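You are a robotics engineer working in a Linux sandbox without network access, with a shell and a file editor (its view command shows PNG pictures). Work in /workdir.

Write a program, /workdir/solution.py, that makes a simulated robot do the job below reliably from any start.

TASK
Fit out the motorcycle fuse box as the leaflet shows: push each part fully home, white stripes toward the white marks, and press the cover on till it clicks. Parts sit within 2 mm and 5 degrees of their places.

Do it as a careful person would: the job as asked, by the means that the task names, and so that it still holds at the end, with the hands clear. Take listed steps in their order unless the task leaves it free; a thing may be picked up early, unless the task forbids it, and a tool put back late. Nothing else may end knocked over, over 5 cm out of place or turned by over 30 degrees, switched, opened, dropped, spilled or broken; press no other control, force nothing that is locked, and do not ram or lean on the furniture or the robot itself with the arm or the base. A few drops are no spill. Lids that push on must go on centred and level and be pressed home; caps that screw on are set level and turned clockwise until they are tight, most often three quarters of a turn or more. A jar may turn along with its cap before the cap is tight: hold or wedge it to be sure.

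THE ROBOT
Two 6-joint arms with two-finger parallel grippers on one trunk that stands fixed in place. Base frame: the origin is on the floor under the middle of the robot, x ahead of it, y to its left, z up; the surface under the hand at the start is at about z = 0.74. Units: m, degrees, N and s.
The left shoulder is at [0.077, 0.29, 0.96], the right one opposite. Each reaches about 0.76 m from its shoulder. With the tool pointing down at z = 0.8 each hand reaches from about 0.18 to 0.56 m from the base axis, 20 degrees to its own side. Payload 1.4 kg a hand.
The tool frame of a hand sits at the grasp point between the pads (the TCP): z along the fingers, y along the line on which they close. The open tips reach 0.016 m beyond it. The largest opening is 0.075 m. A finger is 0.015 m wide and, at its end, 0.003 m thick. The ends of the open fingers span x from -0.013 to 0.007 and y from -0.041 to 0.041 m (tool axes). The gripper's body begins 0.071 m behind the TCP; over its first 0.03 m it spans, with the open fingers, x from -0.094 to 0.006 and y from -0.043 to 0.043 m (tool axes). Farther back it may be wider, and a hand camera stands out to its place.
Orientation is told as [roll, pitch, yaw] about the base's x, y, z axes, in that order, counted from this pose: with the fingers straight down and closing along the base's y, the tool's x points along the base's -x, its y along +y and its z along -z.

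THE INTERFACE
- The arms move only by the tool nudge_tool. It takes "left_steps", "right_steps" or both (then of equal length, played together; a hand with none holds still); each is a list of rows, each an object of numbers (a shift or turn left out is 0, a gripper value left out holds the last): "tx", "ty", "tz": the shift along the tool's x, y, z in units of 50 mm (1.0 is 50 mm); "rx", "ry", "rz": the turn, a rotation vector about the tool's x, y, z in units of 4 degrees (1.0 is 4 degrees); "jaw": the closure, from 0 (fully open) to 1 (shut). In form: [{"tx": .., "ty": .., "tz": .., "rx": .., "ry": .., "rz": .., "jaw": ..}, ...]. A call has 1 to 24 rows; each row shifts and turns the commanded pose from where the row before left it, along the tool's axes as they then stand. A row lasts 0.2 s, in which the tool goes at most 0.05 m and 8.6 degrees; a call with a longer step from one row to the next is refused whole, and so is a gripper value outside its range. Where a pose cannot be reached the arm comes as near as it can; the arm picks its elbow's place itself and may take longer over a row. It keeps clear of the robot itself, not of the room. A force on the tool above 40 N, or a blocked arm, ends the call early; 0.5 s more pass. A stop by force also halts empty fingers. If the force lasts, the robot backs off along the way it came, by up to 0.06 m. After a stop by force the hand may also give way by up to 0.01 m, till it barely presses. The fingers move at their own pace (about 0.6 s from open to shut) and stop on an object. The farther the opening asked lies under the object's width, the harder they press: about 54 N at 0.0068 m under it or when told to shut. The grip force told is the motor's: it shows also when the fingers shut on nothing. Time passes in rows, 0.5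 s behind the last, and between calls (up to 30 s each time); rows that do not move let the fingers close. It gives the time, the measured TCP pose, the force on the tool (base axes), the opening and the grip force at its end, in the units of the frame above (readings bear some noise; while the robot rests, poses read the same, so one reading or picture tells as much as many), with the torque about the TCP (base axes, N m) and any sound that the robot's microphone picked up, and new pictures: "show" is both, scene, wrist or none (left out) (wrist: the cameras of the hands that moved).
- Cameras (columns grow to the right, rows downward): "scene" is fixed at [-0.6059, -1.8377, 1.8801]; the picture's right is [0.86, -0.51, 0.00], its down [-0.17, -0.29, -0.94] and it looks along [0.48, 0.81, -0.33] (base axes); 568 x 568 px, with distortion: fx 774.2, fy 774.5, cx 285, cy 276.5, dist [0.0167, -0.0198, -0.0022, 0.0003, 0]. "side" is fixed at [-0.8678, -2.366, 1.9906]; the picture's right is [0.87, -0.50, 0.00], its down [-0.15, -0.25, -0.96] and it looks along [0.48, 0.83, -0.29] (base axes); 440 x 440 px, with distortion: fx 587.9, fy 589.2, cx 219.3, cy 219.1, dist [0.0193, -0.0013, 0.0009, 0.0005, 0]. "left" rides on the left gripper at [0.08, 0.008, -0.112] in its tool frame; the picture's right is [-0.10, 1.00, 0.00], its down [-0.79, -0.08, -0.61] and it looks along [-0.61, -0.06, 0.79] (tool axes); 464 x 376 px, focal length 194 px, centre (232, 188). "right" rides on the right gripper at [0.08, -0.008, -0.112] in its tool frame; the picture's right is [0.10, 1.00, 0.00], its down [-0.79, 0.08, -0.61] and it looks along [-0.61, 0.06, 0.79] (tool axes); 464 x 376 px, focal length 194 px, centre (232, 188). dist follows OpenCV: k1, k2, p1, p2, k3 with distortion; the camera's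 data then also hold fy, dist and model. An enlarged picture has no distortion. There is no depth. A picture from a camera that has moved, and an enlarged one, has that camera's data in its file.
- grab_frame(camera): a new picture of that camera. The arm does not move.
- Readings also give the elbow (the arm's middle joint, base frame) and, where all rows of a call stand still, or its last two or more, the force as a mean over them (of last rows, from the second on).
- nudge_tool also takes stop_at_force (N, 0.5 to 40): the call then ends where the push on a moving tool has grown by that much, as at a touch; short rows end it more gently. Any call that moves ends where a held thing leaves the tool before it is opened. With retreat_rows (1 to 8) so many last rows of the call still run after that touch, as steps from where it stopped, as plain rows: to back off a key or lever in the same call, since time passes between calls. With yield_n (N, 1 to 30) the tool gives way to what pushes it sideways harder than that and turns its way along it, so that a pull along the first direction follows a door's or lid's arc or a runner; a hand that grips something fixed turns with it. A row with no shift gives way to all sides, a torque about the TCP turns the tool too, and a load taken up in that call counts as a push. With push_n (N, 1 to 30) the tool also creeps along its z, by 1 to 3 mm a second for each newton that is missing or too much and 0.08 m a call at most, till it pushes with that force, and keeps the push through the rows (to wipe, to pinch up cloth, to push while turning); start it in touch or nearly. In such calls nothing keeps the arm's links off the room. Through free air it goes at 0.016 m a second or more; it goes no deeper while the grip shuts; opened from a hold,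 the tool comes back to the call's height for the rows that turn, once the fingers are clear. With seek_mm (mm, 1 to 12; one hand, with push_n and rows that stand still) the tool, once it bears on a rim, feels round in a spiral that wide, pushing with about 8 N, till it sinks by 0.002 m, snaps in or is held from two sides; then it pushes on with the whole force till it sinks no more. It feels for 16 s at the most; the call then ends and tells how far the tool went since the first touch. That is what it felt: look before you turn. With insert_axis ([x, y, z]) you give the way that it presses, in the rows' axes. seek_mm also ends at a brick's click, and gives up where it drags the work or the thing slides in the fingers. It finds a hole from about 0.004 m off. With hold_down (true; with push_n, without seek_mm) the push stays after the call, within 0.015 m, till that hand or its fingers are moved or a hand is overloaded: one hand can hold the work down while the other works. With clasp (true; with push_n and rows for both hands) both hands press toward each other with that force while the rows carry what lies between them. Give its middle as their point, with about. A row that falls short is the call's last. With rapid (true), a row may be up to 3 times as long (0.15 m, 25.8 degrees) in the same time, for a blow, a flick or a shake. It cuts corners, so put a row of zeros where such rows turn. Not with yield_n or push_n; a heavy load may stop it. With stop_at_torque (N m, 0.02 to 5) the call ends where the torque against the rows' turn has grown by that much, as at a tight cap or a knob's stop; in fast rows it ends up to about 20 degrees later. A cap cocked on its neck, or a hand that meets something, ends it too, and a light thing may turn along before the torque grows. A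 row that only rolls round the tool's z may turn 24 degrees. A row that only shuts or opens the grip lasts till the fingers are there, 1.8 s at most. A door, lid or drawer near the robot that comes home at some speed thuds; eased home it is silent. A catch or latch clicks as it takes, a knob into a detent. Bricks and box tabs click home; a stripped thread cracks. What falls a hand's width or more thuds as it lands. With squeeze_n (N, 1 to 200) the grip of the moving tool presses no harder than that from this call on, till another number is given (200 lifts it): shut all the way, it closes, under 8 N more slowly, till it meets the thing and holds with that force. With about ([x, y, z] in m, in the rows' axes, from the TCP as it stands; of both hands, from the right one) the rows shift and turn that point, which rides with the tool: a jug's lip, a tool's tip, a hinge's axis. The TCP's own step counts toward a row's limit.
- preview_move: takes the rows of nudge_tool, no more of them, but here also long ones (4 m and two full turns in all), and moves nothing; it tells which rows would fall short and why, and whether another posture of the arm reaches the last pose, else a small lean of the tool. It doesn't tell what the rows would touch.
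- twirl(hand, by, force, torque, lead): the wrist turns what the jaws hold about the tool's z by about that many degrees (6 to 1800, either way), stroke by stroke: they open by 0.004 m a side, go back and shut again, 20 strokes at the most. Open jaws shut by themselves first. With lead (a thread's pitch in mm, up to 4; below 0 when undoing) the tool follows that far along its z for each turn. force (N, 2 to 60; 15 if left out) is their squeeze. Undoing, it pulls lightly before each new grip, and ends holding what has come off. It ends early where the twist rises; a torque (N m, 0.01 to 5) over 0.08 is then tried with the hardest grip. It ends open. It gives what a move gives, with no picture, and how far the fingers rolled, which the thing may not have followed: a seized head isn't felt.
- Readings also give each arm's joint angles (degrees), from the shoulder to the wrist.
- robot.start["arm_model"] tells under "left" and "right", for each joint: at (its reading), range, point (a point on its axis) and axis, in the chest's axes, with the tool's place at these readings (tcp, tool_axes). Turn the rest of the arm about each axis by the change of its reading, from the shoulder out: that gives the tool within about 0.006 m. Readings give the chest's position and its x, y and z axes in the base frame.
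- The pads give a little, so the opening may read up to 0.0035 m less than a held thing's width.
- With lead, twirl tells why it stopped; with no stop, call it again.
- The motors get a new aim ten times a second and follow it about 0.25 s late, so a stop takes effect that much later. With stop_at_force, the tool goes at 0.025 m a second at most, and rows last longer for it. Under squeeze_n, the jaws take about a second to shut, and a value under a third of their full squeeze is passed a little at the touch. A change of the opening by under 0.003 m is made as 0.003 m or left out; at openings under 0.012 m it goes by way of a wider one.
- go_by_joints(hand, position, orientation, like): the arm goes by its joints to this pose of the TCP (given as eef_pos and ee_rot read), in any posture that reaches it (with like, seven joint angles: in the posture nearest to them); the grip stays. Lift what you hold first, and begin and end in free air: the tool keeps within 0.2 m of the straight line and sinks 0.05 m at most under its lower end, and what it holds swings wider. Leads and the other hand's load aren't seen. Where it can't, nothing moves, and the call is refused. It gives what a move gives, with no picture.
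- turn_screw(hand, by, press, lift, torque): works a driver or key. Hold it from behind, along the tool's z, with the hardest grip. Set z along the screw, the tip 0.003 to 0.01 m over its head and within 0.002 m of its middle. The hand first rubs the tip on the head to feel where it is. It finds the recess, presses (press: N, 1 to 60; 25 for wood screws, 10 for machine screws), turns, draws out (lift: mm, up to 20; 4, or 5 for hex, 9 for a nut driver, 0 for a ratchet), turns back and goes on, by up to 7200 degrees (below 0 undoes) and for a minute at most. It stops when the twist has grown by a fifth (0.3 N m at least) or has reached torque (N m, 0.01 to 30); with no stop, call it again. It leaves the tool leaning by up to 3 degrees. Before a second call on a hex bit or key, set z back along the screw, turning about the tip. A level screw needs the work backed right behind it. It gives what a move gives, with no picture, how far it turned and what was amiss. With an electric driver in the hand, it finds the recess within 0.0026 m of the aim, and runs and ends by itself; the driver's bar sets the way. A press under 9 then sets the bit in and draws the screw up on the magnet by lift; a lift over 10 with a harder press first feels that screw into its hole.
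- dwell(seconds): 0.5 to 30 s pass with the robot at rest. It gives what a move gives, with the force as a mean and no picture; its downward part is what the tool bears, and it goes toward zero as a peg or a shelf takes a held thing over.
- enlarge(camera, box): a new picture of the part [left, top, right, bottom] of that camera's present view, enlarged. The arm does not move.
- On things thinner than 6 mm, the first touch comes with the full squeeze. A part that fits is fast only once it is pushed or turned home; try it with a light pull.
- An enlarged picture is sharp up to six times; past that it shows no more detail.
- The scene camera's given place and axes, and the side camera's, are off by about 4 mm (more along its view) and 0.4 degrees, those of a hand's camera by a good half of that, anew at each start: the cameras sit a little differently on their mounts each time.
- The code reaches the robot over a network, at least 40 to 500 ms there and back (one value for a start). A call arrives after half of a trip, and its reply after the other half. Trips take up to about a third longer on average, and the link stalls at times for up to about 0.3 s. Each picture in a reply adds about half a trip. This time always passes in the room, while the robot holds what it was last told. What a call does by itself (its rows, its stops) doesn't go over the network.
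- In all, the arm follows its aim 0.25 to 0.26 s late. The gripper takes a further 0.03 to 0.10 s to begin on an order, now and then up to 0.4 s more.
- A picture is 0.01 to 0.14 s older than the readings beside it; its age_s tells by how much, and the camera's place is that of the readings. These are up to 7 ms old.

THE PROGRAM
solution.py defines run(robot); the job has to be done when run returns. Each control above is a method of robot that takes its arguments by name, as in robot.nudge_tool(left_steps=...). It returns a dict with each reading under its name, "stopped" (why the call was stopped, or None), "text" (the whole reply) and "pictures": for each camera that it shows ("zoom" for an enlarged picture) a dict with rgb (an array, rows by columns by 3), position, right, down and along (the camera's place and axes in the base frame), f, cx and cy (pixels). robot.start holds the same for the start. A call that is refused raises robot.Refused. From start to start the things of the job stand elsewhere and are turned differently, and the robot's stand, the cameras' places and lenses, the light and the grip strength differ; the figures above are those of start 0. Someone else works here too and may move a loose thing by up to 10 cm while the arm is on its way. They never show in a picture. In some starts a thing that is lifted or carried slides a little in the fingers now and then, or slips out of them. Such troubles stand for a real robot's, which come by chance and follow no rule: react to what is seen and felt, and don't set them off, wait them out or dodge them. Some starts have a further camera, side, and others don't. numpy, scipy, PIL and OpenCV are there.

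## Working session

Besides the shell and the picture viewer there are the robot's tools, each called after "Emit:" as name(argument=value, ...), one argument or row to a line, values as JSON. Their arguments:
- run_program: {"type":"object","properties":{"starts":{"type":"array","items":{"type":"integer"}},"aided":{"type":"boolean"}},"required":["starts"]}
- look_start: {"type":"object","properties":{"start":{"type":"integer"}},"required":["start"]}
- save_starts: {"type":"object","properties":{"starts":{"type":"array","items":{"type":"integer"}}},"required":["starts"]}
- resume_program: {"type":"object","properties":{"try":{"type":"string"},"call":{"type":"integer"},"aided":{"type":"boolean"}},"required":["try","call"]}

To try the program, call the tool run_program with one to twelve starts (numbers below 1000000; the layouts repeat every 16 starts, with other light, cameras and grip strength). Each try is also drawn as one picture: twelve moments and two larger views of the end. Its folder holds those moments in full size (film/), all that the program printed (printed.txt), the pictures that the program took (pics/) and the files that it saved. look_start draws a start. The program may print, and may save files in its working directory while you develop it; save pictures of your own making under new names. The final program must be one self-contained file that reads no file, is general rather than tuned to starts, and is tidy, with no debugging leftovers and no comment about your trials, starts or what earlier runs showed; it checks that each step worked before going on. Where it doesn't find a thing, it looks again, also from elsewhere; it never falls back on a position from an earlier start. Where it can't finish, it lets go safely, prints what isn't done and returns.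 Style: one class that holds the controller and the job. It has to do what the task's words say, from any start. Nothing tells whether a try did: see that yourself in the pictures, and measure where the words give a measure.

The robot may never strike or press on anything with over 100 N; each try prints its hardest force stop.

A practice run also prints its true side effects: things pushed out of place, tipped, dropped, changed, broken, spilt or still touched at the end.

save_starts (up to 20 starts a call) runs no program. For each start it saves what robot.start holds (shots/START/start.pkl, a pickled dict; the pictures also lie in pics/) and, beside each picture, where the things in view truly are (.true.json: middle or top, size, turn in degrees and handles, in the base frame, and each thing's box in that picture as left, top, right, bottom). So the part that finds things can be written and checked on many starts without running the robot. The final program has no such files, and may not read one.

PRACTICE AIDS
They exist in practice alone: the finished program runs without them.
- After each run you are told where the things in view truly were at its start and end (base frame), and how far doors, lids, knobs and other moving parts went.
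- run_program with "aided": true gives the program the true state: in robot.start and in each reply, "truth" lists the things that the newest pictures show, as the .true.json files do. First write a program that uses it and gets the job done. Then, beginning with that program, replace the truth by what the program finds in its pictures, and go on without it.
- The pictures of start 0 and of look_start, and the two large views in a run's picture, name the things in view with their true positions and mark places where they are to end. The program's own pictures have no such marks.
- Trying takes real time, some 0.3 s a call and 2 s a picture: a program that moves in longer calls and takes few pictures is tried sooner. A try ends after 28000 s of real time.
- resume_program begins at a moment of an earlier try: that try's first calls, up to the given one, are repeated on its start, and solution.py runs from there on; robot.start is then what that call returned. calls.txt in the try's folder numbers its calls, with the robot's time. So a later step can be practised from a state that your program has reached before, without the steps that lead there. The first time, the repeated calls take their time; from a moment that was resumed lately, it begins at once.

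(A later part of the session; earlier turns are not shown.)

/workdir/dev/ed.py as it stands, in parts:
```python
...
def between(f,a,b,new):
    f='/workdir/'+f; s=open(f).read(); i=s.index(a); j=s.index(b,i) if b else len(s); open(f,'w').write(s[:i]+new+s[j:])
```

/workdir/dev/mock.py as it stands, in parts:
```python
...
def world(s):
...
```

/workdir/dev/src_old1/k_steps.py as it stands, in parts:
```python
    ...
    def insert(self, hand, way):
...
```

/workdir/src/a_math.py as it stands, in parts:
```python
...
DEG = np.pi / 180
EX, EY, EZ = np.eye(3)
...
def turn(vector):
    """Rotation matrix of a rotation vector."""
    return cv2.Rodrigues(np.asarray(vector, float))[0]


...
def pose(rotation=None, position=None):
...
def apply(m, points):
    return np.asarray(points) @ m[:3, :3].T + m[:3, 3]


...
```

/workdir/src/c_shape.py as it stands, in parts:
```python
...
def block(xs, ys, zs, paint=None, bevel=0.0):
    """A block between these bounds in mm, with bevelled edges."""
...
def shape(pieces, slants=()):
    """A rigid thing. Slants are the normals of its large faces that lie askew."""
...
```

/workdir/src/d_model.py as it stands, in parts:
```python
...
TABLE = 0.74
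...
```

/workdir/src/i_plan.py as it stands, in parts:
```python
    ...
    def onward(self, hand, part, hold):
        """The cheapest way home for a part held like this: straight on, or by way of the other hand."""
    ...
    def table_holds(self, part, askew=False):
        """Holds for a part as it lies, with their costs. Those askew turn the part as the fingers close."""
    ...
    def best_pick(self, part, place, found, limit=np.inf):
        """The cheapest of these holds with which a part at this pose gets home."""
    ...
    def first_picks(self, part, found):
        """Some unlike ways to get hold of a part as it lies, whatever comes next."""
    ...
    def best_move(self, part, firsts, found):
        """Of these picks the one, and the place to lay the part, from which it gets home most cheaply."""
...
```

```bash
cd /workdir && cat dev/dbg.py dev/e12.py dev/e19.py
```

```text
import sys


# ================= development only
import pickle, time
np.set_printoptions(suppress=True,linewidth=220,formatter={'float':lambda x:'%g'%(round(x,2)+0)})
def tw(a,b):
    t=twist_to(a,b); return np.r_[t[:3]*1000,t[3:]/DEG].round(1)
_n=[0]
def snap(view,items,tag):
    im=cv2.resize(view.rgb.clip(0,255).astype(np.uint8),None,fx=2,fy=2,interpolation=cv2.INTER_CUBIC); bl=view.blockers
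    for (body,place),col in zip(items,[(255,0,0),(0,255,0),(0,255,255),(255,0,255)]*5):
        view.blockers=[b for b in bl if b[0] is not body]; l=outline(body,place,view,2.5)
        if l is not None:
            for u,v in np.round((l.pixels+0.5)*2-0.5).astype(int): im[v:v+2,u:u+2]=col
    view.blockers=bl; _n[0]+=1; cv2.imwrite('d%03d_%s.jpg'%(_n[0],tag.replace(' ','_')),im[...,::-1])
TN={'ignition module':'ignition module','diode':'brown diode','flasher':'flasher can','cover':'clear fuse cover'}
def truth_pose(part,t,roll=-115):
    az=(t['yaw']+{'fuse':180,'relay':180,'flasher':90}.get(part.kind,270))*DEG
    if part.kind=='cover' or t['tilt']<10: R=turn(EZ*(t['yaw']+90)*DEG)
    else:
        a={'fuse':90,'relay':-90,'flasher':roll}.get(part.kind,0)*DEG; u=np.array([np.cos(a),np.sin(a),0])
        z=np.array([np.cos(az),np.sin(az),0]); R=np.array([EZ,np.cross(z,EZ),z]).T@np.array([u,np.cross(EZ,u),EZ])
    return pose(R,np.array(t['centre'])-R@part.shape.middle)

LOG=open('trace.txt','w')
def log(*a): print(*a,file=LOG,flush=True)
def seed(c,only=False):
    LAY=pickle.load(open('/workdir/dev/out/layouts.pkl','rb')); T=c.robot.start['truth']
    k=max(range(16),key=lambda k:sum(any(np.linalg.norm(np.array(t['centre'])-u['centre'])<0.003 for u in LAY[k]) for t in T)); L=list(LAY[k])
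    if k==0: L.append(dict(name='purple blade fuse',centre=[0.664,-0.16,0.742],yaw=-157.,tilt=88))
    H=[t for t in L if 'holder' in t['name']]; t=[t for t in H if 'fuse' in t['name']]
    b=np.array(t[0]['centre'])+[0.017,-0.28,0] if t else np.array(H[0]['centre'])+[0.007,0.28,0]
    W=c.box.pose@inverse(pose(None,[b[0],b[1],TABLE])); c.W=W
    if only:
        out=[]
        for p in c.parts:
            n=TN.get(p.name,'black relay' if p.kind=='relay' else p.paint+' blade fuse'); t=[t for t in L if t['name']==n]
            if p.pose is None: out.append(p.name+' MISSING'); continue
            if not t: continue
            e=min((tw(W@truth_pose(p,u)@f,p.pose) for u in t for f in [pose(),pose(turn(np.pi*EZ))][:1+(p.kind not in KEYED)]),key=np.linalg.norm)
            if np.linalg.norm(e[:3])>5 or np.linalg.norm(e[3:])>8: out.append('%s %s'%(p.name,e))
        return out,[h.pose is not None for h in c.holders]
    for t in H: c.furniture.append((shape([block(around(0,t['size'][0]*1000),around(0,t['size'][1]*1000),(-8,8))]),W@pose(turn(EZ*t['yaw']*DEG),t['centre'])))
    0 and c.furniture.append((shape([piece([(x,y,z) for y in (-110,230) for x,z in ((168,0),(230,210),(330,0))])],[(-.96,0,.28)]),c.box.pose))
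    for p in c.parts:
        n=TN.get(p.name,'black relay' if p.kind=='relay' else p.paint+' blade fuse'); t=[t for t in L if t['name']==n]
        if t: L.remove(t[0]); p.pose=W@truth_pose(p,t[0])
def desc(h): return 'c%s z%s a%d p%s'%(np.round(h.pose[:3,1],1)+0,np.round(h.pose[:3,2],1)+0,h.area,(h.pose[:3,3]*1000).round().astype(int))
class Proxy:
    def __init__(s,robot): s.r=robot; s.start=robot.start; s.Refused=robot.Refused; s.n=0
    def __getattr__(s,k):
        f=getattr(s.r,k)
        def g(**a):
            s.n+=1; return f(**a)
        return g
def checkpoint(c,tag=''):
    st={k:v for k,v in c.__dict__.items() if k!='robot' and not callable(v)}
    st['reading']={k:v for k,v in c.reading.items() if k!='pictures'}; st['_start']=c.robot.start
    caches=[(p,p.seat_holds) for p in c.parts]
    for p,_ in caches: p.seat_holds={}
    pickle.dump(st,open('state_%04d.pkl'%c.robot.n,'wb')); log('## call',c.robot.n,tag)
    for p,v in caches: p.seat_holds=v
def restore(robot,path):
    st=pickle.load(open(path,'rb')); c=FuseBoxFitter.__new__(FuseBoxFitter); c.robot=Proxy(robot); c.robot.start=st.pop('_start'); c.__dict__.update(st)
    c.robot.n=int(path[-8:-4]); return c
def wrap(c,name):
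    def deco(f):
        old=getattr(c,name); setattr(c,name,lambda *a,**k: f(old,*a,**k))
    return deco
def trace(c):
    @wrap(c,'refit')
    def _(old,part,place,view,*a,**k):
        f=old(part,place,view,*a,**k); who=sys._getframe(2).f_code.co_name
        if who=='review' and f.support>0.45: return f
        snap(view,[(part.shape,f.pose)],part.name[:6])
        log('  d%03d'%_n[0],who[:7],'s%.2f n%d'%(f.support,f.count),tw(place,f.pose)); return f
    @wrap(c,'call')
    def _(old,control,**a):
        r=old(control,**a); x={k:v for k,v in a.items() if 'steps' not in k}
        known=('eef_pos','ee_rot','contact_force','mean force','_torque:','grip_width','finger_force','joint angles','_elbow','chest','clock','stopped','stops so far','joints allow','head pan')
        extra=[l[:150] for l in r['text'].split('\n') if l and not any(k in l[:32] for k in known)]
        if r['stopped'] or extra or 'push_n' in x:
            h=([h for h in c.hands if h.name+'_steps' in a] or c.hands)[0]; st=(r['stopped'] or '')[11:]
            log('  call',c.robot.n,*['%s=%s'%(k[:7],v) for k,v in x.items()],'touch' if 'as much as was asked' in st else st[:160],extra or '',c.force(h).round(0),round(c.opening(h)*1000,1))
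        return r
    @wrap(c,'search')
    def _(old,part,view,point):
        t=time.time(); f=old(part,view,point); snap(view,[(part.shape,f[0].pose)],'find '+part.name[:6]); log('  d%03d find'%_n[0],part.name,(point*1000).round()[:2],*['s%.2f e%d'%(x.support,evidence(x)) for x in f[:3]],'n%d'%f[0].count,'up',f[0].pose[2,:3].round(1),'z%.0f'%(1000*(apply(f[0].pose,part.shape.corners)[:,2].min()-TABLE)),shows_paint(view,part,f[0].pose),'%.0fs'%(time.time()-t)); return f
    @wrap(c,'bear')
    def _(old,hand,force):
        r=old(hand,force); log('  bear',force,c.force(hand).round(0),hand.load and tw(c.box.pose@hand.load.seat,c.place_of(hand.load))[:5]); return r
    @wrap(c,'place_over_box')
    def _(old,part,*a):
        r=old(part,*a); log('  over',min((tw(c.box.pose@s,r) for s in seats_of(part)),key=lambda t:abs(t[5]))); return r
    @wrap(c,'settle')
    def _(old,hand,goal,*a,**k):
        out=[tw(goal,c.tool(hand))]; cm=c.command
        def command(*a,**k):
            r=cm(*a,**k); out.append(tw(goal,c.tool(hand))); return r
        c.command=command
        try: return old(hand,goal,*a,**k)
        finally: del c.command; log('  settle',*['%s%s'%(t[:3],'R'*int(np.linalg.norm(t[3:])>1.3)) for t in out])
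    @wrap(c,'close_on')
    def _(old,hand,part,hold,place):
        t=tw(hold.pose,inverse(place)@c.tool(hand)); F=c.force(hand).round(0)
        try: old(hand,part,hold,place)
        finally: snap(c.close_up(hand,part,place),[(part.shape,place),(c.gripper(hand),c.tool(hand))],'shut'); log('  d%03d shut at'%_n[0],t,F,round(c.opening(hand)*1000,1))
import sys
def run(robot):
    c=FuseBoxFitter(Proxy(robot)); trace(c)
    for h in c.hands: c.park(h); c.find_fingers(h)
    c.find_box(c.hands[0])
    for h in c.hands: c.calibrate(h); c.park(h)
    seed(c)
    for p in c.parts[:-1]:
        try:
            if p.pose is None: continue
            checkpoint(c,p.name); F=c.table_holds(p); b=c.best_pick(p,p.pose,F)
            if not b or b.cost>4:
                f=c.first_picks(p,F); m=f and c.best_move(p,f,F)
                if m and (not b or m.cost<b.cost+1):
                    log('== MOVE',p.name,m.pick.hand.name,desc(m.pick.hold)); c.pick_up(p,m.pick); c.check_grasp(m.pick.hand); c.lay_down(m.pick.hand,m.place,m.opening)
                    b=c.best_pick(p,p.pose,F)
            if not b: log('== skip',p.name); continue
            log('==',p.name,b.hand.name,desc(b.hold),round(b.cost,1)); c.pick_up(p,b); h=b.hand
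            for k in range(3):
                c.check_grasp(h); hold=hold_at(p,inverse(h.grasp),h.width); way=c.onward(h,p,hold); log('held',desc(hold),round(way.cost,1))
                if not np.isfinite(way.cost): raise Trouble('no way')
                if way.take is None: c.insert(h,way); log('HOME' if p.home else 'NOT HOME',tw(way.seat,p.pose)); print(p.name,p.home); break
                log('take',desc(way.take)); c.hand_over(h,way); h=c.other(h)
        except Trouble as e:
            log('TROUBLE',e); print(p.name,e)
            for h in c.hands:
                if h.load: c.travel(h,pose(FINGERS_DOWN,(0.3,0.35*h.side,0.80))); c.let_go(h,0.075); p.pose=None
            for h in c.hands: c.line(h,shifted(c.tool(h),0.03*EZ))
            for h in c.hands: c.park(h)
def run(robot):
    c=restore(robot,'/workdir/runs/028_start49/state_0189.pkl'); trace(c); rng=np.random.default_rng(0)
    for p in (c.parts[7],c.parts[2]):
        if p.kind=='relay': p.pose=min((q.pose for q in c.parts[2:5]),key=lambda M:M[0,3])
        F=c.table_holds(p); b=c.best_pick(p,p.pose,F); log('==',p.name,b.hand.name,desc(b.hold),round(b.cost,1)); c.pick_up(p,b); h=b.hand
        for k in range(3):
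            c.check_grasp(h); hold=hold_at(p,inverse(h.grasp),h.width); way=c.onward(h,p,hold); log('held',desc(hold),round(way.cost,1))
            if way.take is None: break
            c.hand_over(h,way); h=c.other(h)
        w=c.other(h); c.park(w); c.travel(h,shifted(way.seat,(p.length+0.02)*EZ)@inverse(h.grasp)); cams=[h]+[w]*c.watch(w,p,way.seat)
        above=shifted(way.seat,(p.length+3*MM)*EZ); c.line(h,above@inverse(h.grasp)); c.measure_over(h,way.seat,cams); checkpoint(c,'over')
        for k in range(12):
            a=k*2.4; off=np.r_[np.cos(a),np.sin(a),0]*1.8*MM
            c.settle(h,shifted(above,off)@inverse(h.grasp),(0.8,0.8,2)); c.lower(h,(shifted(way.seat,(p.length-2.5*MM)*EZ)@inverse(h.grasp))[2,3])
            m0=tw(way.seat,c.place_over_box(p,cams,6*MM)); f0=c.force(h).round(); c.heard.clear(); t=c.reading['clock']
            (c.rub if k%2 else c.seek)(h,way.seat)
            m1=tw(way.seat,c.place_over_box(p,cams,6*MM)); log('>>','rub' if k%2 else 'seek',m0[:3],f0,'->',m1,c.force(h).round(),c.heard,round(c.reading['clock']-t))
            c.lift(h,0.012); h.aim=arm_pose(h.side,h.motors+h.wound); c.line(h,above@inverse(h.grasp)); c.measure_over(h,way.seat,cams)
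        c.lift(h); c.park(w); c.travel(h,pose(FINGERS_DOWN,(0.3,0.3*h.side,0.79))); c.let_go(h,0.075); c.lift(h); c.park(h)
```

```bash
cd /workdir && sed -n '/def aim_over/,$p' dev/src_old1/k_steps.py; cat dev/mock.py; cat dev/t19.py; ls runs
```

```text
    def aim_over(self, hand, above, cameras):
        """Brings a held part to this pose over the box, by eye."""
        self.line(hand, above @ inverse(hand.grasp))
        for _ in range(5):
            self.settle(hand, above @ inverse(hand.grasp), (0.5, 0.5, 1.5), 5)
            place = self.place_over_box(hand.load, cameras)
            hand.grasp = inverse(self.tool(hand)) @ place
            miss = twist_to(place, above)
            if np.abs(miss[:2]).max() < 0.7 * MM and np.abs(miss[3:]).max() < 1.8 * DEG:
                break

    def insert(self, hand, way):
        part, watcher = hand.load, self.other(hand)
        self.park(watcher)
        self.travel(hand, shifted(way.seat, (part.length + 0.02) * EZ) @ inverse(hand.grasp))
        cameras = [hand] + [watcher] * self.watch(watcher, part, way.seat)
        self.heard.clear()
        for _ in range(4):
            self.aim_over(hand, shifted(way.seat, (part.length + 2.5 * MM) * EZ), cameras)
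            self.line(hand, shifted(self.tool(hand), -(part.length + 2.5 * MM) * EZ), 0.002, stop_at_force=9)
            miss = twist_to(way.seat, self.place_over_box(part, cameras, 6 * MM))
            if self.snapped() or miss[2] < part.length - 2 * MM or np.abs(miss[:2]).max() < 0.9 * MM:
                break
        else:
            self.line(hand, shifted(self.tool(hand), RISE * EZ))
            raise Trouble("the blades did not enter")
        self.push(hand, 30)
        self.let_go(hand, way.opening)
        self.line(hand, shifted(self.tool(hand), RISE * EZ))
        part.pose = way.seat
        part.pose = self.place_over_box(part, cameras, 6 * MM)
        part.home = self.snapped()
from u import *
import time
exec(''.join(open(f).read() for f in sorted(glob.glob('/workdir/src/*.py'))))
class Fake:
    start=pickle.load(open('/workdir/shots/0/start.pkl','rb'))
LAY=pickle.load(open('/workdir/dev/out/layouts.pkl','rb'))
if len(LAY[0])<15: LAY[0].append(dict(name='purple blade fuse',centre=[0.664,-0.16,0.742],yaw=30.,tilt=88))
def truth_pose(part,t,roll=-115):
    az=(t['yaw']+{'fuse':180,'relay':180,'flasher':90}.get(part.kind,270))*DEG
    if part.kind=='cover': R=turn(EZ*(t['yaw']+90)*DEG)
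    elif t['tilt']<10: R=turn(EZ*(t['yaw']+90)*DEG)
    else:
        a={'fuse':90,'relay':-90,'flasher':roll}.get(part.kind,0)*DEG; u=np.array([np.cos(a),np.sin(a),0])
        z=np.array([np.cos(az),np.sin(az),0]); R=np.array([EZ,np.cross(z,EZ),z]).T@np.array([u,np.cross(EZ,u),EZ])
    return pose(R,np.array(t['centre'])-R@part.shape.middle)
TN={'ignition module':'ignition module','diode':'brown diode','flasher':'flasher can','cover':'clear fuse cover'}
def world(s):
    c=FuseBoxFitter(Fake); L=list(LAY[s]); H=[t for t in L if 'holder' in t['name']]; t=[t for t in H if 'fuse' in t['name']]
    b=np.array(t[0]['centre'])+[0.017,-0.28,0] if t else np.array(H[0]['centre'])+[0.007,0.28,0]
    c.box.pose=pose(None,[b[0],b[1],TABLE])
    for t in H: c.furniture.append((shape([block(around(0,t['size'][0]*1000),around(0,t['size'][1]*1000),(-8,8))]),pose(turn(EZ*t['yaw']*DEG),t['centre'])))
    c.furniture.append((shape([piece([(x,y,z) for y in (-110,230) for x,z in ((168,0),(230,210),(330,0))])],[(-.96,0,.28)]),c.box.pose))
    for p in c.parts:
        n=TN.get(p.name,'black relay' if p.kind=='relay' else p.paint+' blade fuse'); t=[t for t in L if t['name']==n]
        if t: L.remove(t[0]); p.pose=truth_pose(p,t[0])
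    return c
from mock import *
def desc(h): return 'c%s z%s a%d p%s'%(np.round(h.pose[:3,1],1)+0,np.round(h.pose[:3,2],1)+0,h.area,(h.pose[:3,3]*1000).round().astype(int))
np.set_printoptions(precision=1,formatter={'float':lambda x:'%g'%x})
def route(c,p,b):
    if not b: return None
    o=c.onward(b.hand,p,b.hold)
    return '%.1f %s %s'%(b.cost,b.hand.name[0],desc(b.hold))+(' DIRECT' if o.take is None else ' -> %s gap%.1f'%(desc(o.take),1000*c.finger_gap(b.hand,b.hold,o.take)))
for s in map(int,sys.argv[1:]):
    c=world(s); print(s,c.box.pose[:2,3])
    for p in c.parts[:-1]:
        if p.pose is None: continue
        t0=time.time(); sh=[c.seat_holds(h,p) for h in c.hands]; t1=time.time(); F=c.table_holds(p)
        b=c.best_pick(p,p.pose,F); t2=time.time(); out=route(c,p,b)
        if not b:
            f=c.first_picks(p,F); m=f and c.best_move(p,f,F)
            out=m and 'MOVE %.1f %s %s: '%(m.cost,m.pick.hand.name[0],(m.place[:2,3]*100).round())+str(route(c,p,c.best_pick(p,m.place,F)))
        print('%-6s'%p.name[:6],'%.0f %.0f %.0fs'%(t1-t0,t2-t1,time.time()-t2),out)
        p.pose=c.box.pose@p.seat; p.home=True
002_start1
003_start14
004_start14
005_start14
006_start13
007_start11
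007_start4
008_start16
008_start17
008_start18
008_start19
008_start21
008_start22
008_start23
008_start24
008_start25
008_start26
008_start28
008_start29
009_start1
009_start14
009_start6
009_start7
010_start1
011_start0
011_start6
012_start0
012_start6
013_start6
014_start6
015_start0
016_start6
017_start6
018_start1
018_start6
019_start0
019_start6
020_start1
021_start1
022_start1
023_start1
024_start36
025_start36
026_start33
026_start34
026_start40
026_start42
026_start45
026_start47
027_start45
028_start49
028_start52
029_start49
```

View /workdir/start0/pics/000_scene.png

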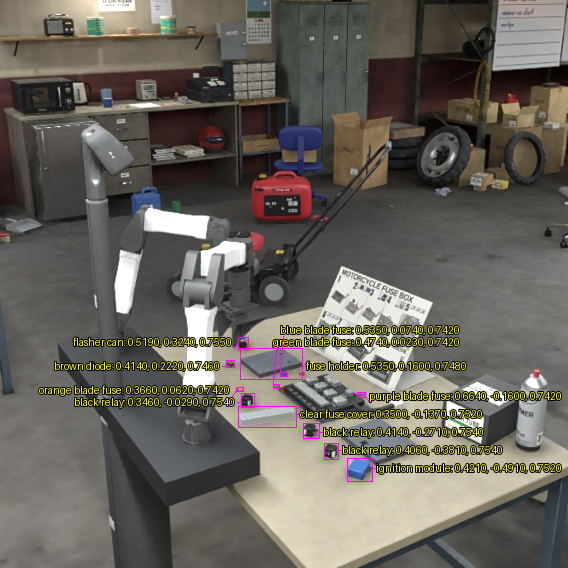

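```bash
cd /workdir && grep -h "heard" runs/019_start*/trace.txt runs/017_*/trace.txt | cut -c1-170 | head -8
cat > dev/mock.py.new <<'E'
E
rm dev/mock.py.new
python3 - <<'E'
import sys; sys.path.insert(0,'dev')
from ed import *
between('dev/mock.py',"    for t in H: c.furniture","    for p in c.parts:","""    for t in H: c.holders['fuse' in t['name']].pose=pose(turn(EZ*t['yaw']*DEG)@turn(EZ*(t['size'][0]<0.15)*('fuse' in t['name'])*np.pi/2),(*t['centre'][:2],TABLE))
    c.leaflet.pose=c.box.pose@pose(None,(0.168,0.06,0))
    c.furniture.append((shape([block((203, 500), (-700, -220), (0, 230))]), c.box.pose))
""")
E
cat dev/ed.py; tail -12 dev/mock.py
cat > dev/t34.py <<'E'
from mock import *
for s in map(int,sys.argv[1:]):
    c=world(s); out=[]
    for p in c.parts:
        if p.pose is None: out.append(p.name[:4]+':?'); continue
        t0=time.time(); F=c.table_holds(p); b=c.best_pick(p,p.pose,F); o='%.1f'%b.cost+'D'*(c.onward(b.hand,p,b.hold).take is None) if b else '-'
        if not b or b.cost>4:
            f=c.first_picks(p,F); m=f and c.best_move(p,f,F)
            o+='/M%.1f(%.1f)'%(m.cost,m.pick.cost) if m else '/NONE%s askew%s'%((p.pose[:2,3]*100).round(),[round(x.cost,1) for x in c.first_picks(p,c.table_holds(p,True))][:2])
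        out.append(p.name[:4]+':'+o+('[%ds]'%(time.time()-t0))*(time.time()-t0>30))
        p.pose=c.box.pose@p.seat; p.home=True
    print(s,*out,flush=True)
E
export OMP_NUM_THREADS=1; (timeout 560 python3 dev/t34.py 0 1 2 3 4 5 6 7 > /tmp/a.txt 2>&1 &) ; timeout 560 python3 dev/t34.py 8 9 10 11 12 13 14 15 > /tmp/b.txt 2>&1; sleep 5; cat /tmp/a.txt /tmp/b.txt
```

```text
  call 181  ['heard: snap'] [-2 -1 14] 18.9
  call 319  ['heard: snap'] [2 1 20] 27.0
  call 382  ['heard: snap'] [1 0 21] 28.5
  call 675  ['heard: snap'] [2 1 22] 4.3
  call 103  ['heard: snap'] [-3 2 20] 53.2
  call 239  ['heard: snap'] [-4 2 24] 26.9
  call 330  ['heard: snap'] [-2 -1 26] 28.3
  call  ['heard: snap'] [-5.41  3.07 21.19] 53.2
def sub(f,a,b):
    f='/workdir/'+f; s=open(f).read(); assert s.count(a)==1,(f,a,s.count(a)); open(f,'w').write(s.replace(a,b))
def between(f,a,b,new):
    f='/workdir/'+f; s=open(f).read(); i=s.index(a); j=s.index(b,i) if b else len(s); open(f,'w').write(s[:i]+new+s[j:])
TN={'ignition module':'ignition module','diode':'brown diode','flasher':'flasher can','cover':'clear fuse cover'}
def world(s):
    c=FuseBoxFitter(Fake); L=list(LAY[s]); H=[t for t in L if 'holder' in t['name']]; t=[t for t in H if 'fuse' in t['name']]
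    b=np.array(t[0]['centre'])+[0.017,-0.28,0] if t else np.array(H[0]['centre'])+[0.007,0.28,0]
    c.box.pose=pose(None,[b[0],b[1],TABLE])
    for t in H: c.holders['fuse' in t['name']].pose=pose(turn(EZ*t['yaw']*DEG)@turn(EZ*(t['size'][0]<0.15)*('fuse' in t['name'])*np.pi/2),(*t['centre'][:2],TABLE))
    c.leaflet.pose=c.box.pose@pose(None,(0.168,0.06,0))
    c.furniture.append((shape([block((203, 500), (-700, -220), (0, 230))]), c.box.pose))
    for p in c.parts:
        n=TN.get(p.name,'black relay' if p.kind=='relay' else p.paint+' blade fuse'); t=[t for t in L if t['name']==n]
        if t: L.remove(t[0]); p.pose=truth_pose(p,t[0])
    return c
0 igni:3.7 diod:2.9 star:2.0 ligh:2.8 fan :3.0D flas:1.9 red :4.8/M4.3(1.3) gree:3.0 blue:4.3/M4.9(1.9) oran:4.0/M3.5(0.5) yell:4.8/M4.7(1.7) purp:-/NONE[ 67. -16.] askew[np.float64(1.8)] cove:0.4D
1 igni:2.9D diod:2.3D star:-/NONE[ 69. -20.] askew[np.float64(0.6), np.float64(0.6)] ligh:-/NONE[69.  1.] askew[] fan :2.2 flas:2.0 red :3.4 gree:5.3/M3.5(0.5) blue:4.0/M3.7(0.8) oran:2.9 yell:2.9 purp:-/NONE[59. 49.] askew[np.float64(1.2), np.float64(1.2)] cove:1.0D
2 igni:-/NONE[ 74. -28.] askew[np.float64(0.8), np.float64(1.1)] diod:3.9 star:2.2 ligh:3.3 fan :4.8/M2.1(0.1) flas:2.0 red :2.9 gree:5.3/M3.4(0.5) blue:5.2/M3.4(0.5) oran:5.2/M4.2(1.3) yell:-/NONE[71. 17.] askew[np.float64(1.8), np.float64(2.0)] purp:5.6/M3.4(0.5) cove:1.2D
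3 igni:-/M2.6(0.1) diod:3.6 star:2.7 ligh:4.5/M2.1(0.1) fan :-/M2.2(0.5) flas:1.9 red :-/NONE[71.  8.] askew[] gree:5.2/M4.4(1.5) blue:5.2/M4.0(1.0) oran:4.1/M3.4(0.5) yell:3.1 purp:-/NONE[69.  3.] askew[np.float64(2.3)] cove:0.8D
4 igni:-/NONE[ 68. -23.] askew[np.float64(0.6), np.float64(0.6)] diod:3.6 star:2.2 ligh:3.1 fan :4.8/M2.1(0.1) flas:-/NONE[71. 16.] askew[np.float64(0.9), np.float64(1.0)] red :4.4/M3.5(0.5) gree:3.2 blue:-/NONE[73. 25.] askew[np.float64(1.9)] oran:2.9 yell:5.2/M3.7(0.8) purp:-/NONE[71.  7.] askew[] cove:1.2D
5 igni:-/M2.1(0.1) diod:3.1 star:2.8 ligh:3.1D fan :2.2 flas:1.6 red :4.9/M4.8(1.7) gree:3.7 blue:-/NONE[66. 14.] askew[np.float64(1.6), np.float64(1.6)] oran:3.2 yell:-/M3.8(0.8) purp:8.4D/M3.5(0.5) cove:0.3D
6 igni:3.0 diod:3.2 star:2.2 ligh:-/NONE[ 73. -28.] askew[np.float64(0.9), np.float64(1.4)] fan :2.8 flas:-/M2.4(0.9) red :2.9 gree:2.9 blue:3.5 oran:-/NONE[66. 17.] askew[np.float64(1.5), np.float64(1.5)] yell:4.8/M3.5(0.5) purp:-/NONE[64. 10.] askew[np.float64(1.5), np.float64(1.6)] cove:0.6D
7 igni:2.6 diod:3.2 star:1.9 ligh:-/NONE[ 68. -10.] askew[np.float64(0.8), np.float64(1.6)] fan :3.6D flas:1.9 red :4.5/M3.9(0.9) gree:6.5/M4.5(1.6) blue:3.0 oran:3.0 yell:-/M4.7(1.7) purp:-/NONE[69.  6.] askew[np.float64(1.9)] cove:0.6D
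8 igni:2.6 diod:-/NONE[69. -9.] askew[np.float64(1.2)] star:2.2 ligh:4.2D/M3.2(1.4) fan :2.1 flas:1.5 red :2.9 gree:2.9 blue:3.0 oran:3.0 yell:3.0 purp:4.8/M3.8(0.8) cove:0.6D
9 igni:2.7 diod:3.5 star:2.6 ligh:2.3 fan :2.5 flas:-/NONE[68. 31.] askew[np.float64(0.6), np.float64(0.6)] red :2.9 gree:3.5 blue:-/NONE[60. 29.] askew[np.float64(0.7), np.float64(0.9)] oran:-/NONE[64. 19.] askew[np.float64(1.5), np.float64(1.4)] yell:4.8/M3.5(0.5) purp:3.8 cove:0.6D
10 igni:-/M2.3(0.1) diod:-/NONE[70. 11.] askew[np.float64(1.0), np.float64(1.5)] star:2.8 ligh:3.5D fan :-/M1.6(0.1) flas:1.6 red :3.0 gree:3.0 blue:4.4/M3.5(0.5) oran:4.8/M3.8(0.8) yell:4.8/M3.8(0.8) purp:-/NONE[75. 17.] askew[] cove:0.3D
11 igni:2.3 diod:-/NONE[68. -6.] askew[np.float64(1.0), np.float64(1.9)] star:2.3 ligh:2.2 fan :2.1 flas:1.7 red :2.9 gree:5.2/M3.5(0.5) blue:-/NONE[68. 12.] askew[np.float64(1.6), np.float64(1.8)] oran:-/NONE[68. 20.] askew[np.float64(1.6), np.float64(1.6)] yell:6.2/M4.4(1.3) purp:3.2 cove:1.2D
12 igni:-/NONE[ 66. -47.] askew[np.float64(0.5), np.float64(0.6)] diod:3.4 star:2.6 ligh:2.4 fan :3.3 flas:2.2 red :3.6 gree:-/M4.7(1.7) blue:3.0 oran:4.4/M3.6(0.5) yell:3.0 purp:-/NONE[65.  9.] askew[np.float64(1.6), np.float64(1.6)] cove:0.6D
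13 igni:2.8 diod:3.6 star:1.6 ligh:-/NONE[77. -6.] askew[] fan :1.9 flas:2.0 red :3.4 gree:3.0 blue:5.3/M3.4(0.5) oran:3.0 yell:4.2/M3.4(0.5) purp:-/NONE[67. -4.] askew[] cove:1.0D
14 igni:2.3 diod:2.3D star:-/NONE[67. -2.] askew[np.float64(1.0)] ligh:1.9 fan :4.0D flas:2.0 red :5.9/M4.5(1.5) gree:5.0/M3.4(0.5) blue:6.1/M4.1(1.2) oran:2.9 yell:3.3 purp:5.1/M3.7(0.7) cove:1.7D
15 igni:-/NONE[ 71. -21.] askew[np.float64(0.7), np.float64(0.9)] diod:3.9 star:2.4 ligh:-/M3.7(1.4) fan :-/NONE[ 75. -32.] askew[np.float64(1.7), np.float64(1.9)] flas:2.3 red :3.4 gree:5.3/M3.7(0.7) blue:? oran:6.0/M5.5(2.5) yell:? purp:3.4 cove:2.0D
```

```bash
cd /workdir && cat > dev/t35.py <<'E'
from mock import *
for s in map(int,sys.argv[1:]):
    c=world(s); out=[]
    for p in c.parts:
        if p.pose is None: continue
        F=c.table_holds(p); f=c.first_picks(p,F)
        if not f or f[0].cost>2:
            a=c.first_picks(p,c.table_holds(p,True)); m=apply(p.pose,p.middle)
            def d(x): 
                y=x.hold.pose[:3,1]; T=p.pose@x.hold.pose
                return '%s%.1f z%d p%d a%d'%(x.hand.name[0],x.cost,np.degrees(np.arcsin(min(1,abs(y[2])))),np.degrees(np.arccos(-T[2,2])),x.hold.area)
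            out.append('%s%s%s:%s'%(p.name[:4],(m[:2]*100).round().astype(int),'f%.1f'%f[0].cost if f else '',', '.join(d(x) for x in a[:3])))
    print(s,(c.box.pose[:2,3]*100).round(),*out,sep=' | ',flush=True)
E
export OMP_NUM_THREADS=1; (timeout 560 python3 dev/t35.py 0 1 2 3 4 5 6 7 > /tmp/a.txt 2>&1 &) ; timeout 560 python3 dev/t35.py 8 9 10 11 12 13 14 15 > /tmp/b.txt 2>&1; sleep 5; cat /tmp/a.txt /tmp/b.txt
```

```text
0 | [ 55. -12.] | purp[ 66 -16]f2.1:r1.5 z29 p35 a19, r2.1 z0 p35 a17
1 | [55.  3.] | star[ 68 -21]:r0.6 z59 p35 a302, r0.6 z29 p42 a436, r1.0 z89 p42 a222 | ligh[69  2]f2.0:r1.4 z79 p56 a80, l2.0 z0 p56 a67 | purp[59 50]:l1.2 z39 p14 a40, l1.2 z79 p21 a25, l1.2 z9 p28 a33
2 | [60. -7.] | igni[ 74 -30]:r0.8 z69 p42 a164, r1.1 z39 p49 a188 | yell[70 18]:l1.8 z29 p42 a18, l2.0 z59 p49 a19, l2.5 z9 p49 a18
3 | [ 60. -12.] | red [70  8]: | purp[69  4]:l2.3 z89 p49 a19
4 | [60. -7.] | igni[ 67 -25]:r0.6 z29 p35 a197, r0.6 z59 p35 a99, r0.8 z89 p35 a98 | flas[71 15]:l0.9 z79 p42 a217, l1.0 z49 p49 a238, l1.1 z69 p55 a161 | blue[73 25]:l1.9 z19 p49 a18 | purp[71  6]:
5 | [ 55. -17.] | blue[66 14]:l1.6 z59 p35 a18, l1.6 z29 p42 a18, l1.6 z89 p42 a18
6 | [55. -7.] | ligh[ 72 -27]:r0.9 z39 p42 a265, r1.2 z9 p49 a81, r1.2 z69 p49 a67 | oran[65 16]:l1.5 z59 p35 a19, l1.5 z89 p35 a19, l1.7 z59 p42 a18 | purp[64 10]:l1.5 z59 p35 a19, l1.6 z89 p35 a19, l1.7 z29 p42 a18
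7 | [55. -7.] | ligh[ 68 -11]:r0.7 z79 p42 a241, r1.0 z69 p49 a212, r1.2 z49 p42 a85 | purp[69  6]:l1.9 z69 p49 a19
8 | [55. -7.]
9 | [55. -7.] | flas[69 32]:l0.6 z59 p35 a440, l0.6 z29 p42 a509, l0.7 z89 p42 a296 | blue[59 29]:l0.7 z89 p7 a46, l0.9 z89 p35 a42, l2.0 z79 p21 a25 | oran[64 19]:l1.5 z79 p28 a21, l1.4 z39 p35 a19, l1.9 z69 p35 a19
10 | [ 55. -17.] | diod[70 12]:l1.0 z59 p49 a124, l1.5 z89 p49 a28 | purp[75 18]:
11 | [55. -2.] | diod[69 -7]:r1.0 z49 p49 a124, r1.9 z79 p56 a30 | blue[68 13]:l1.6 z39 p42 a18, l1.8 z69 p49 a19 | oran[67 19]:l1.6 z59 p35 a19, l1.6 z29 p42 a18, l1.7 z89 p42 a18
12 | [55. -7.] | igni[ 64 -48]:r0.5 z59 p35 a382, r0.6 z29 p35 a382, r0.5 z89 p35 a318 | purp[65  8]:l1.6 z59 p42 a18, l1.6 z79 p42 a18
13 | [55.  3.] | ligh[76 -7]: | purp[67 -4]:
14 | [55.  3.] | star[67 -1]:r0.9 z79 p49 a201, r1.7 z49 p56 a154
15 | [60. -2.] | igni[ 72 -23]:r0.7 z89 p42 a294, r0.9 z59 p49 a217, r1.0 z59 p49 a217 | fan [ 76 -32]:r1.7 z9 p49 a61, r2.2 z39 p56 a34 | oran[63 15]f2.5:l1.3 z59 p28 a21, l1.4 z29 p35 a19, l1.5 z79 p35 a19
```

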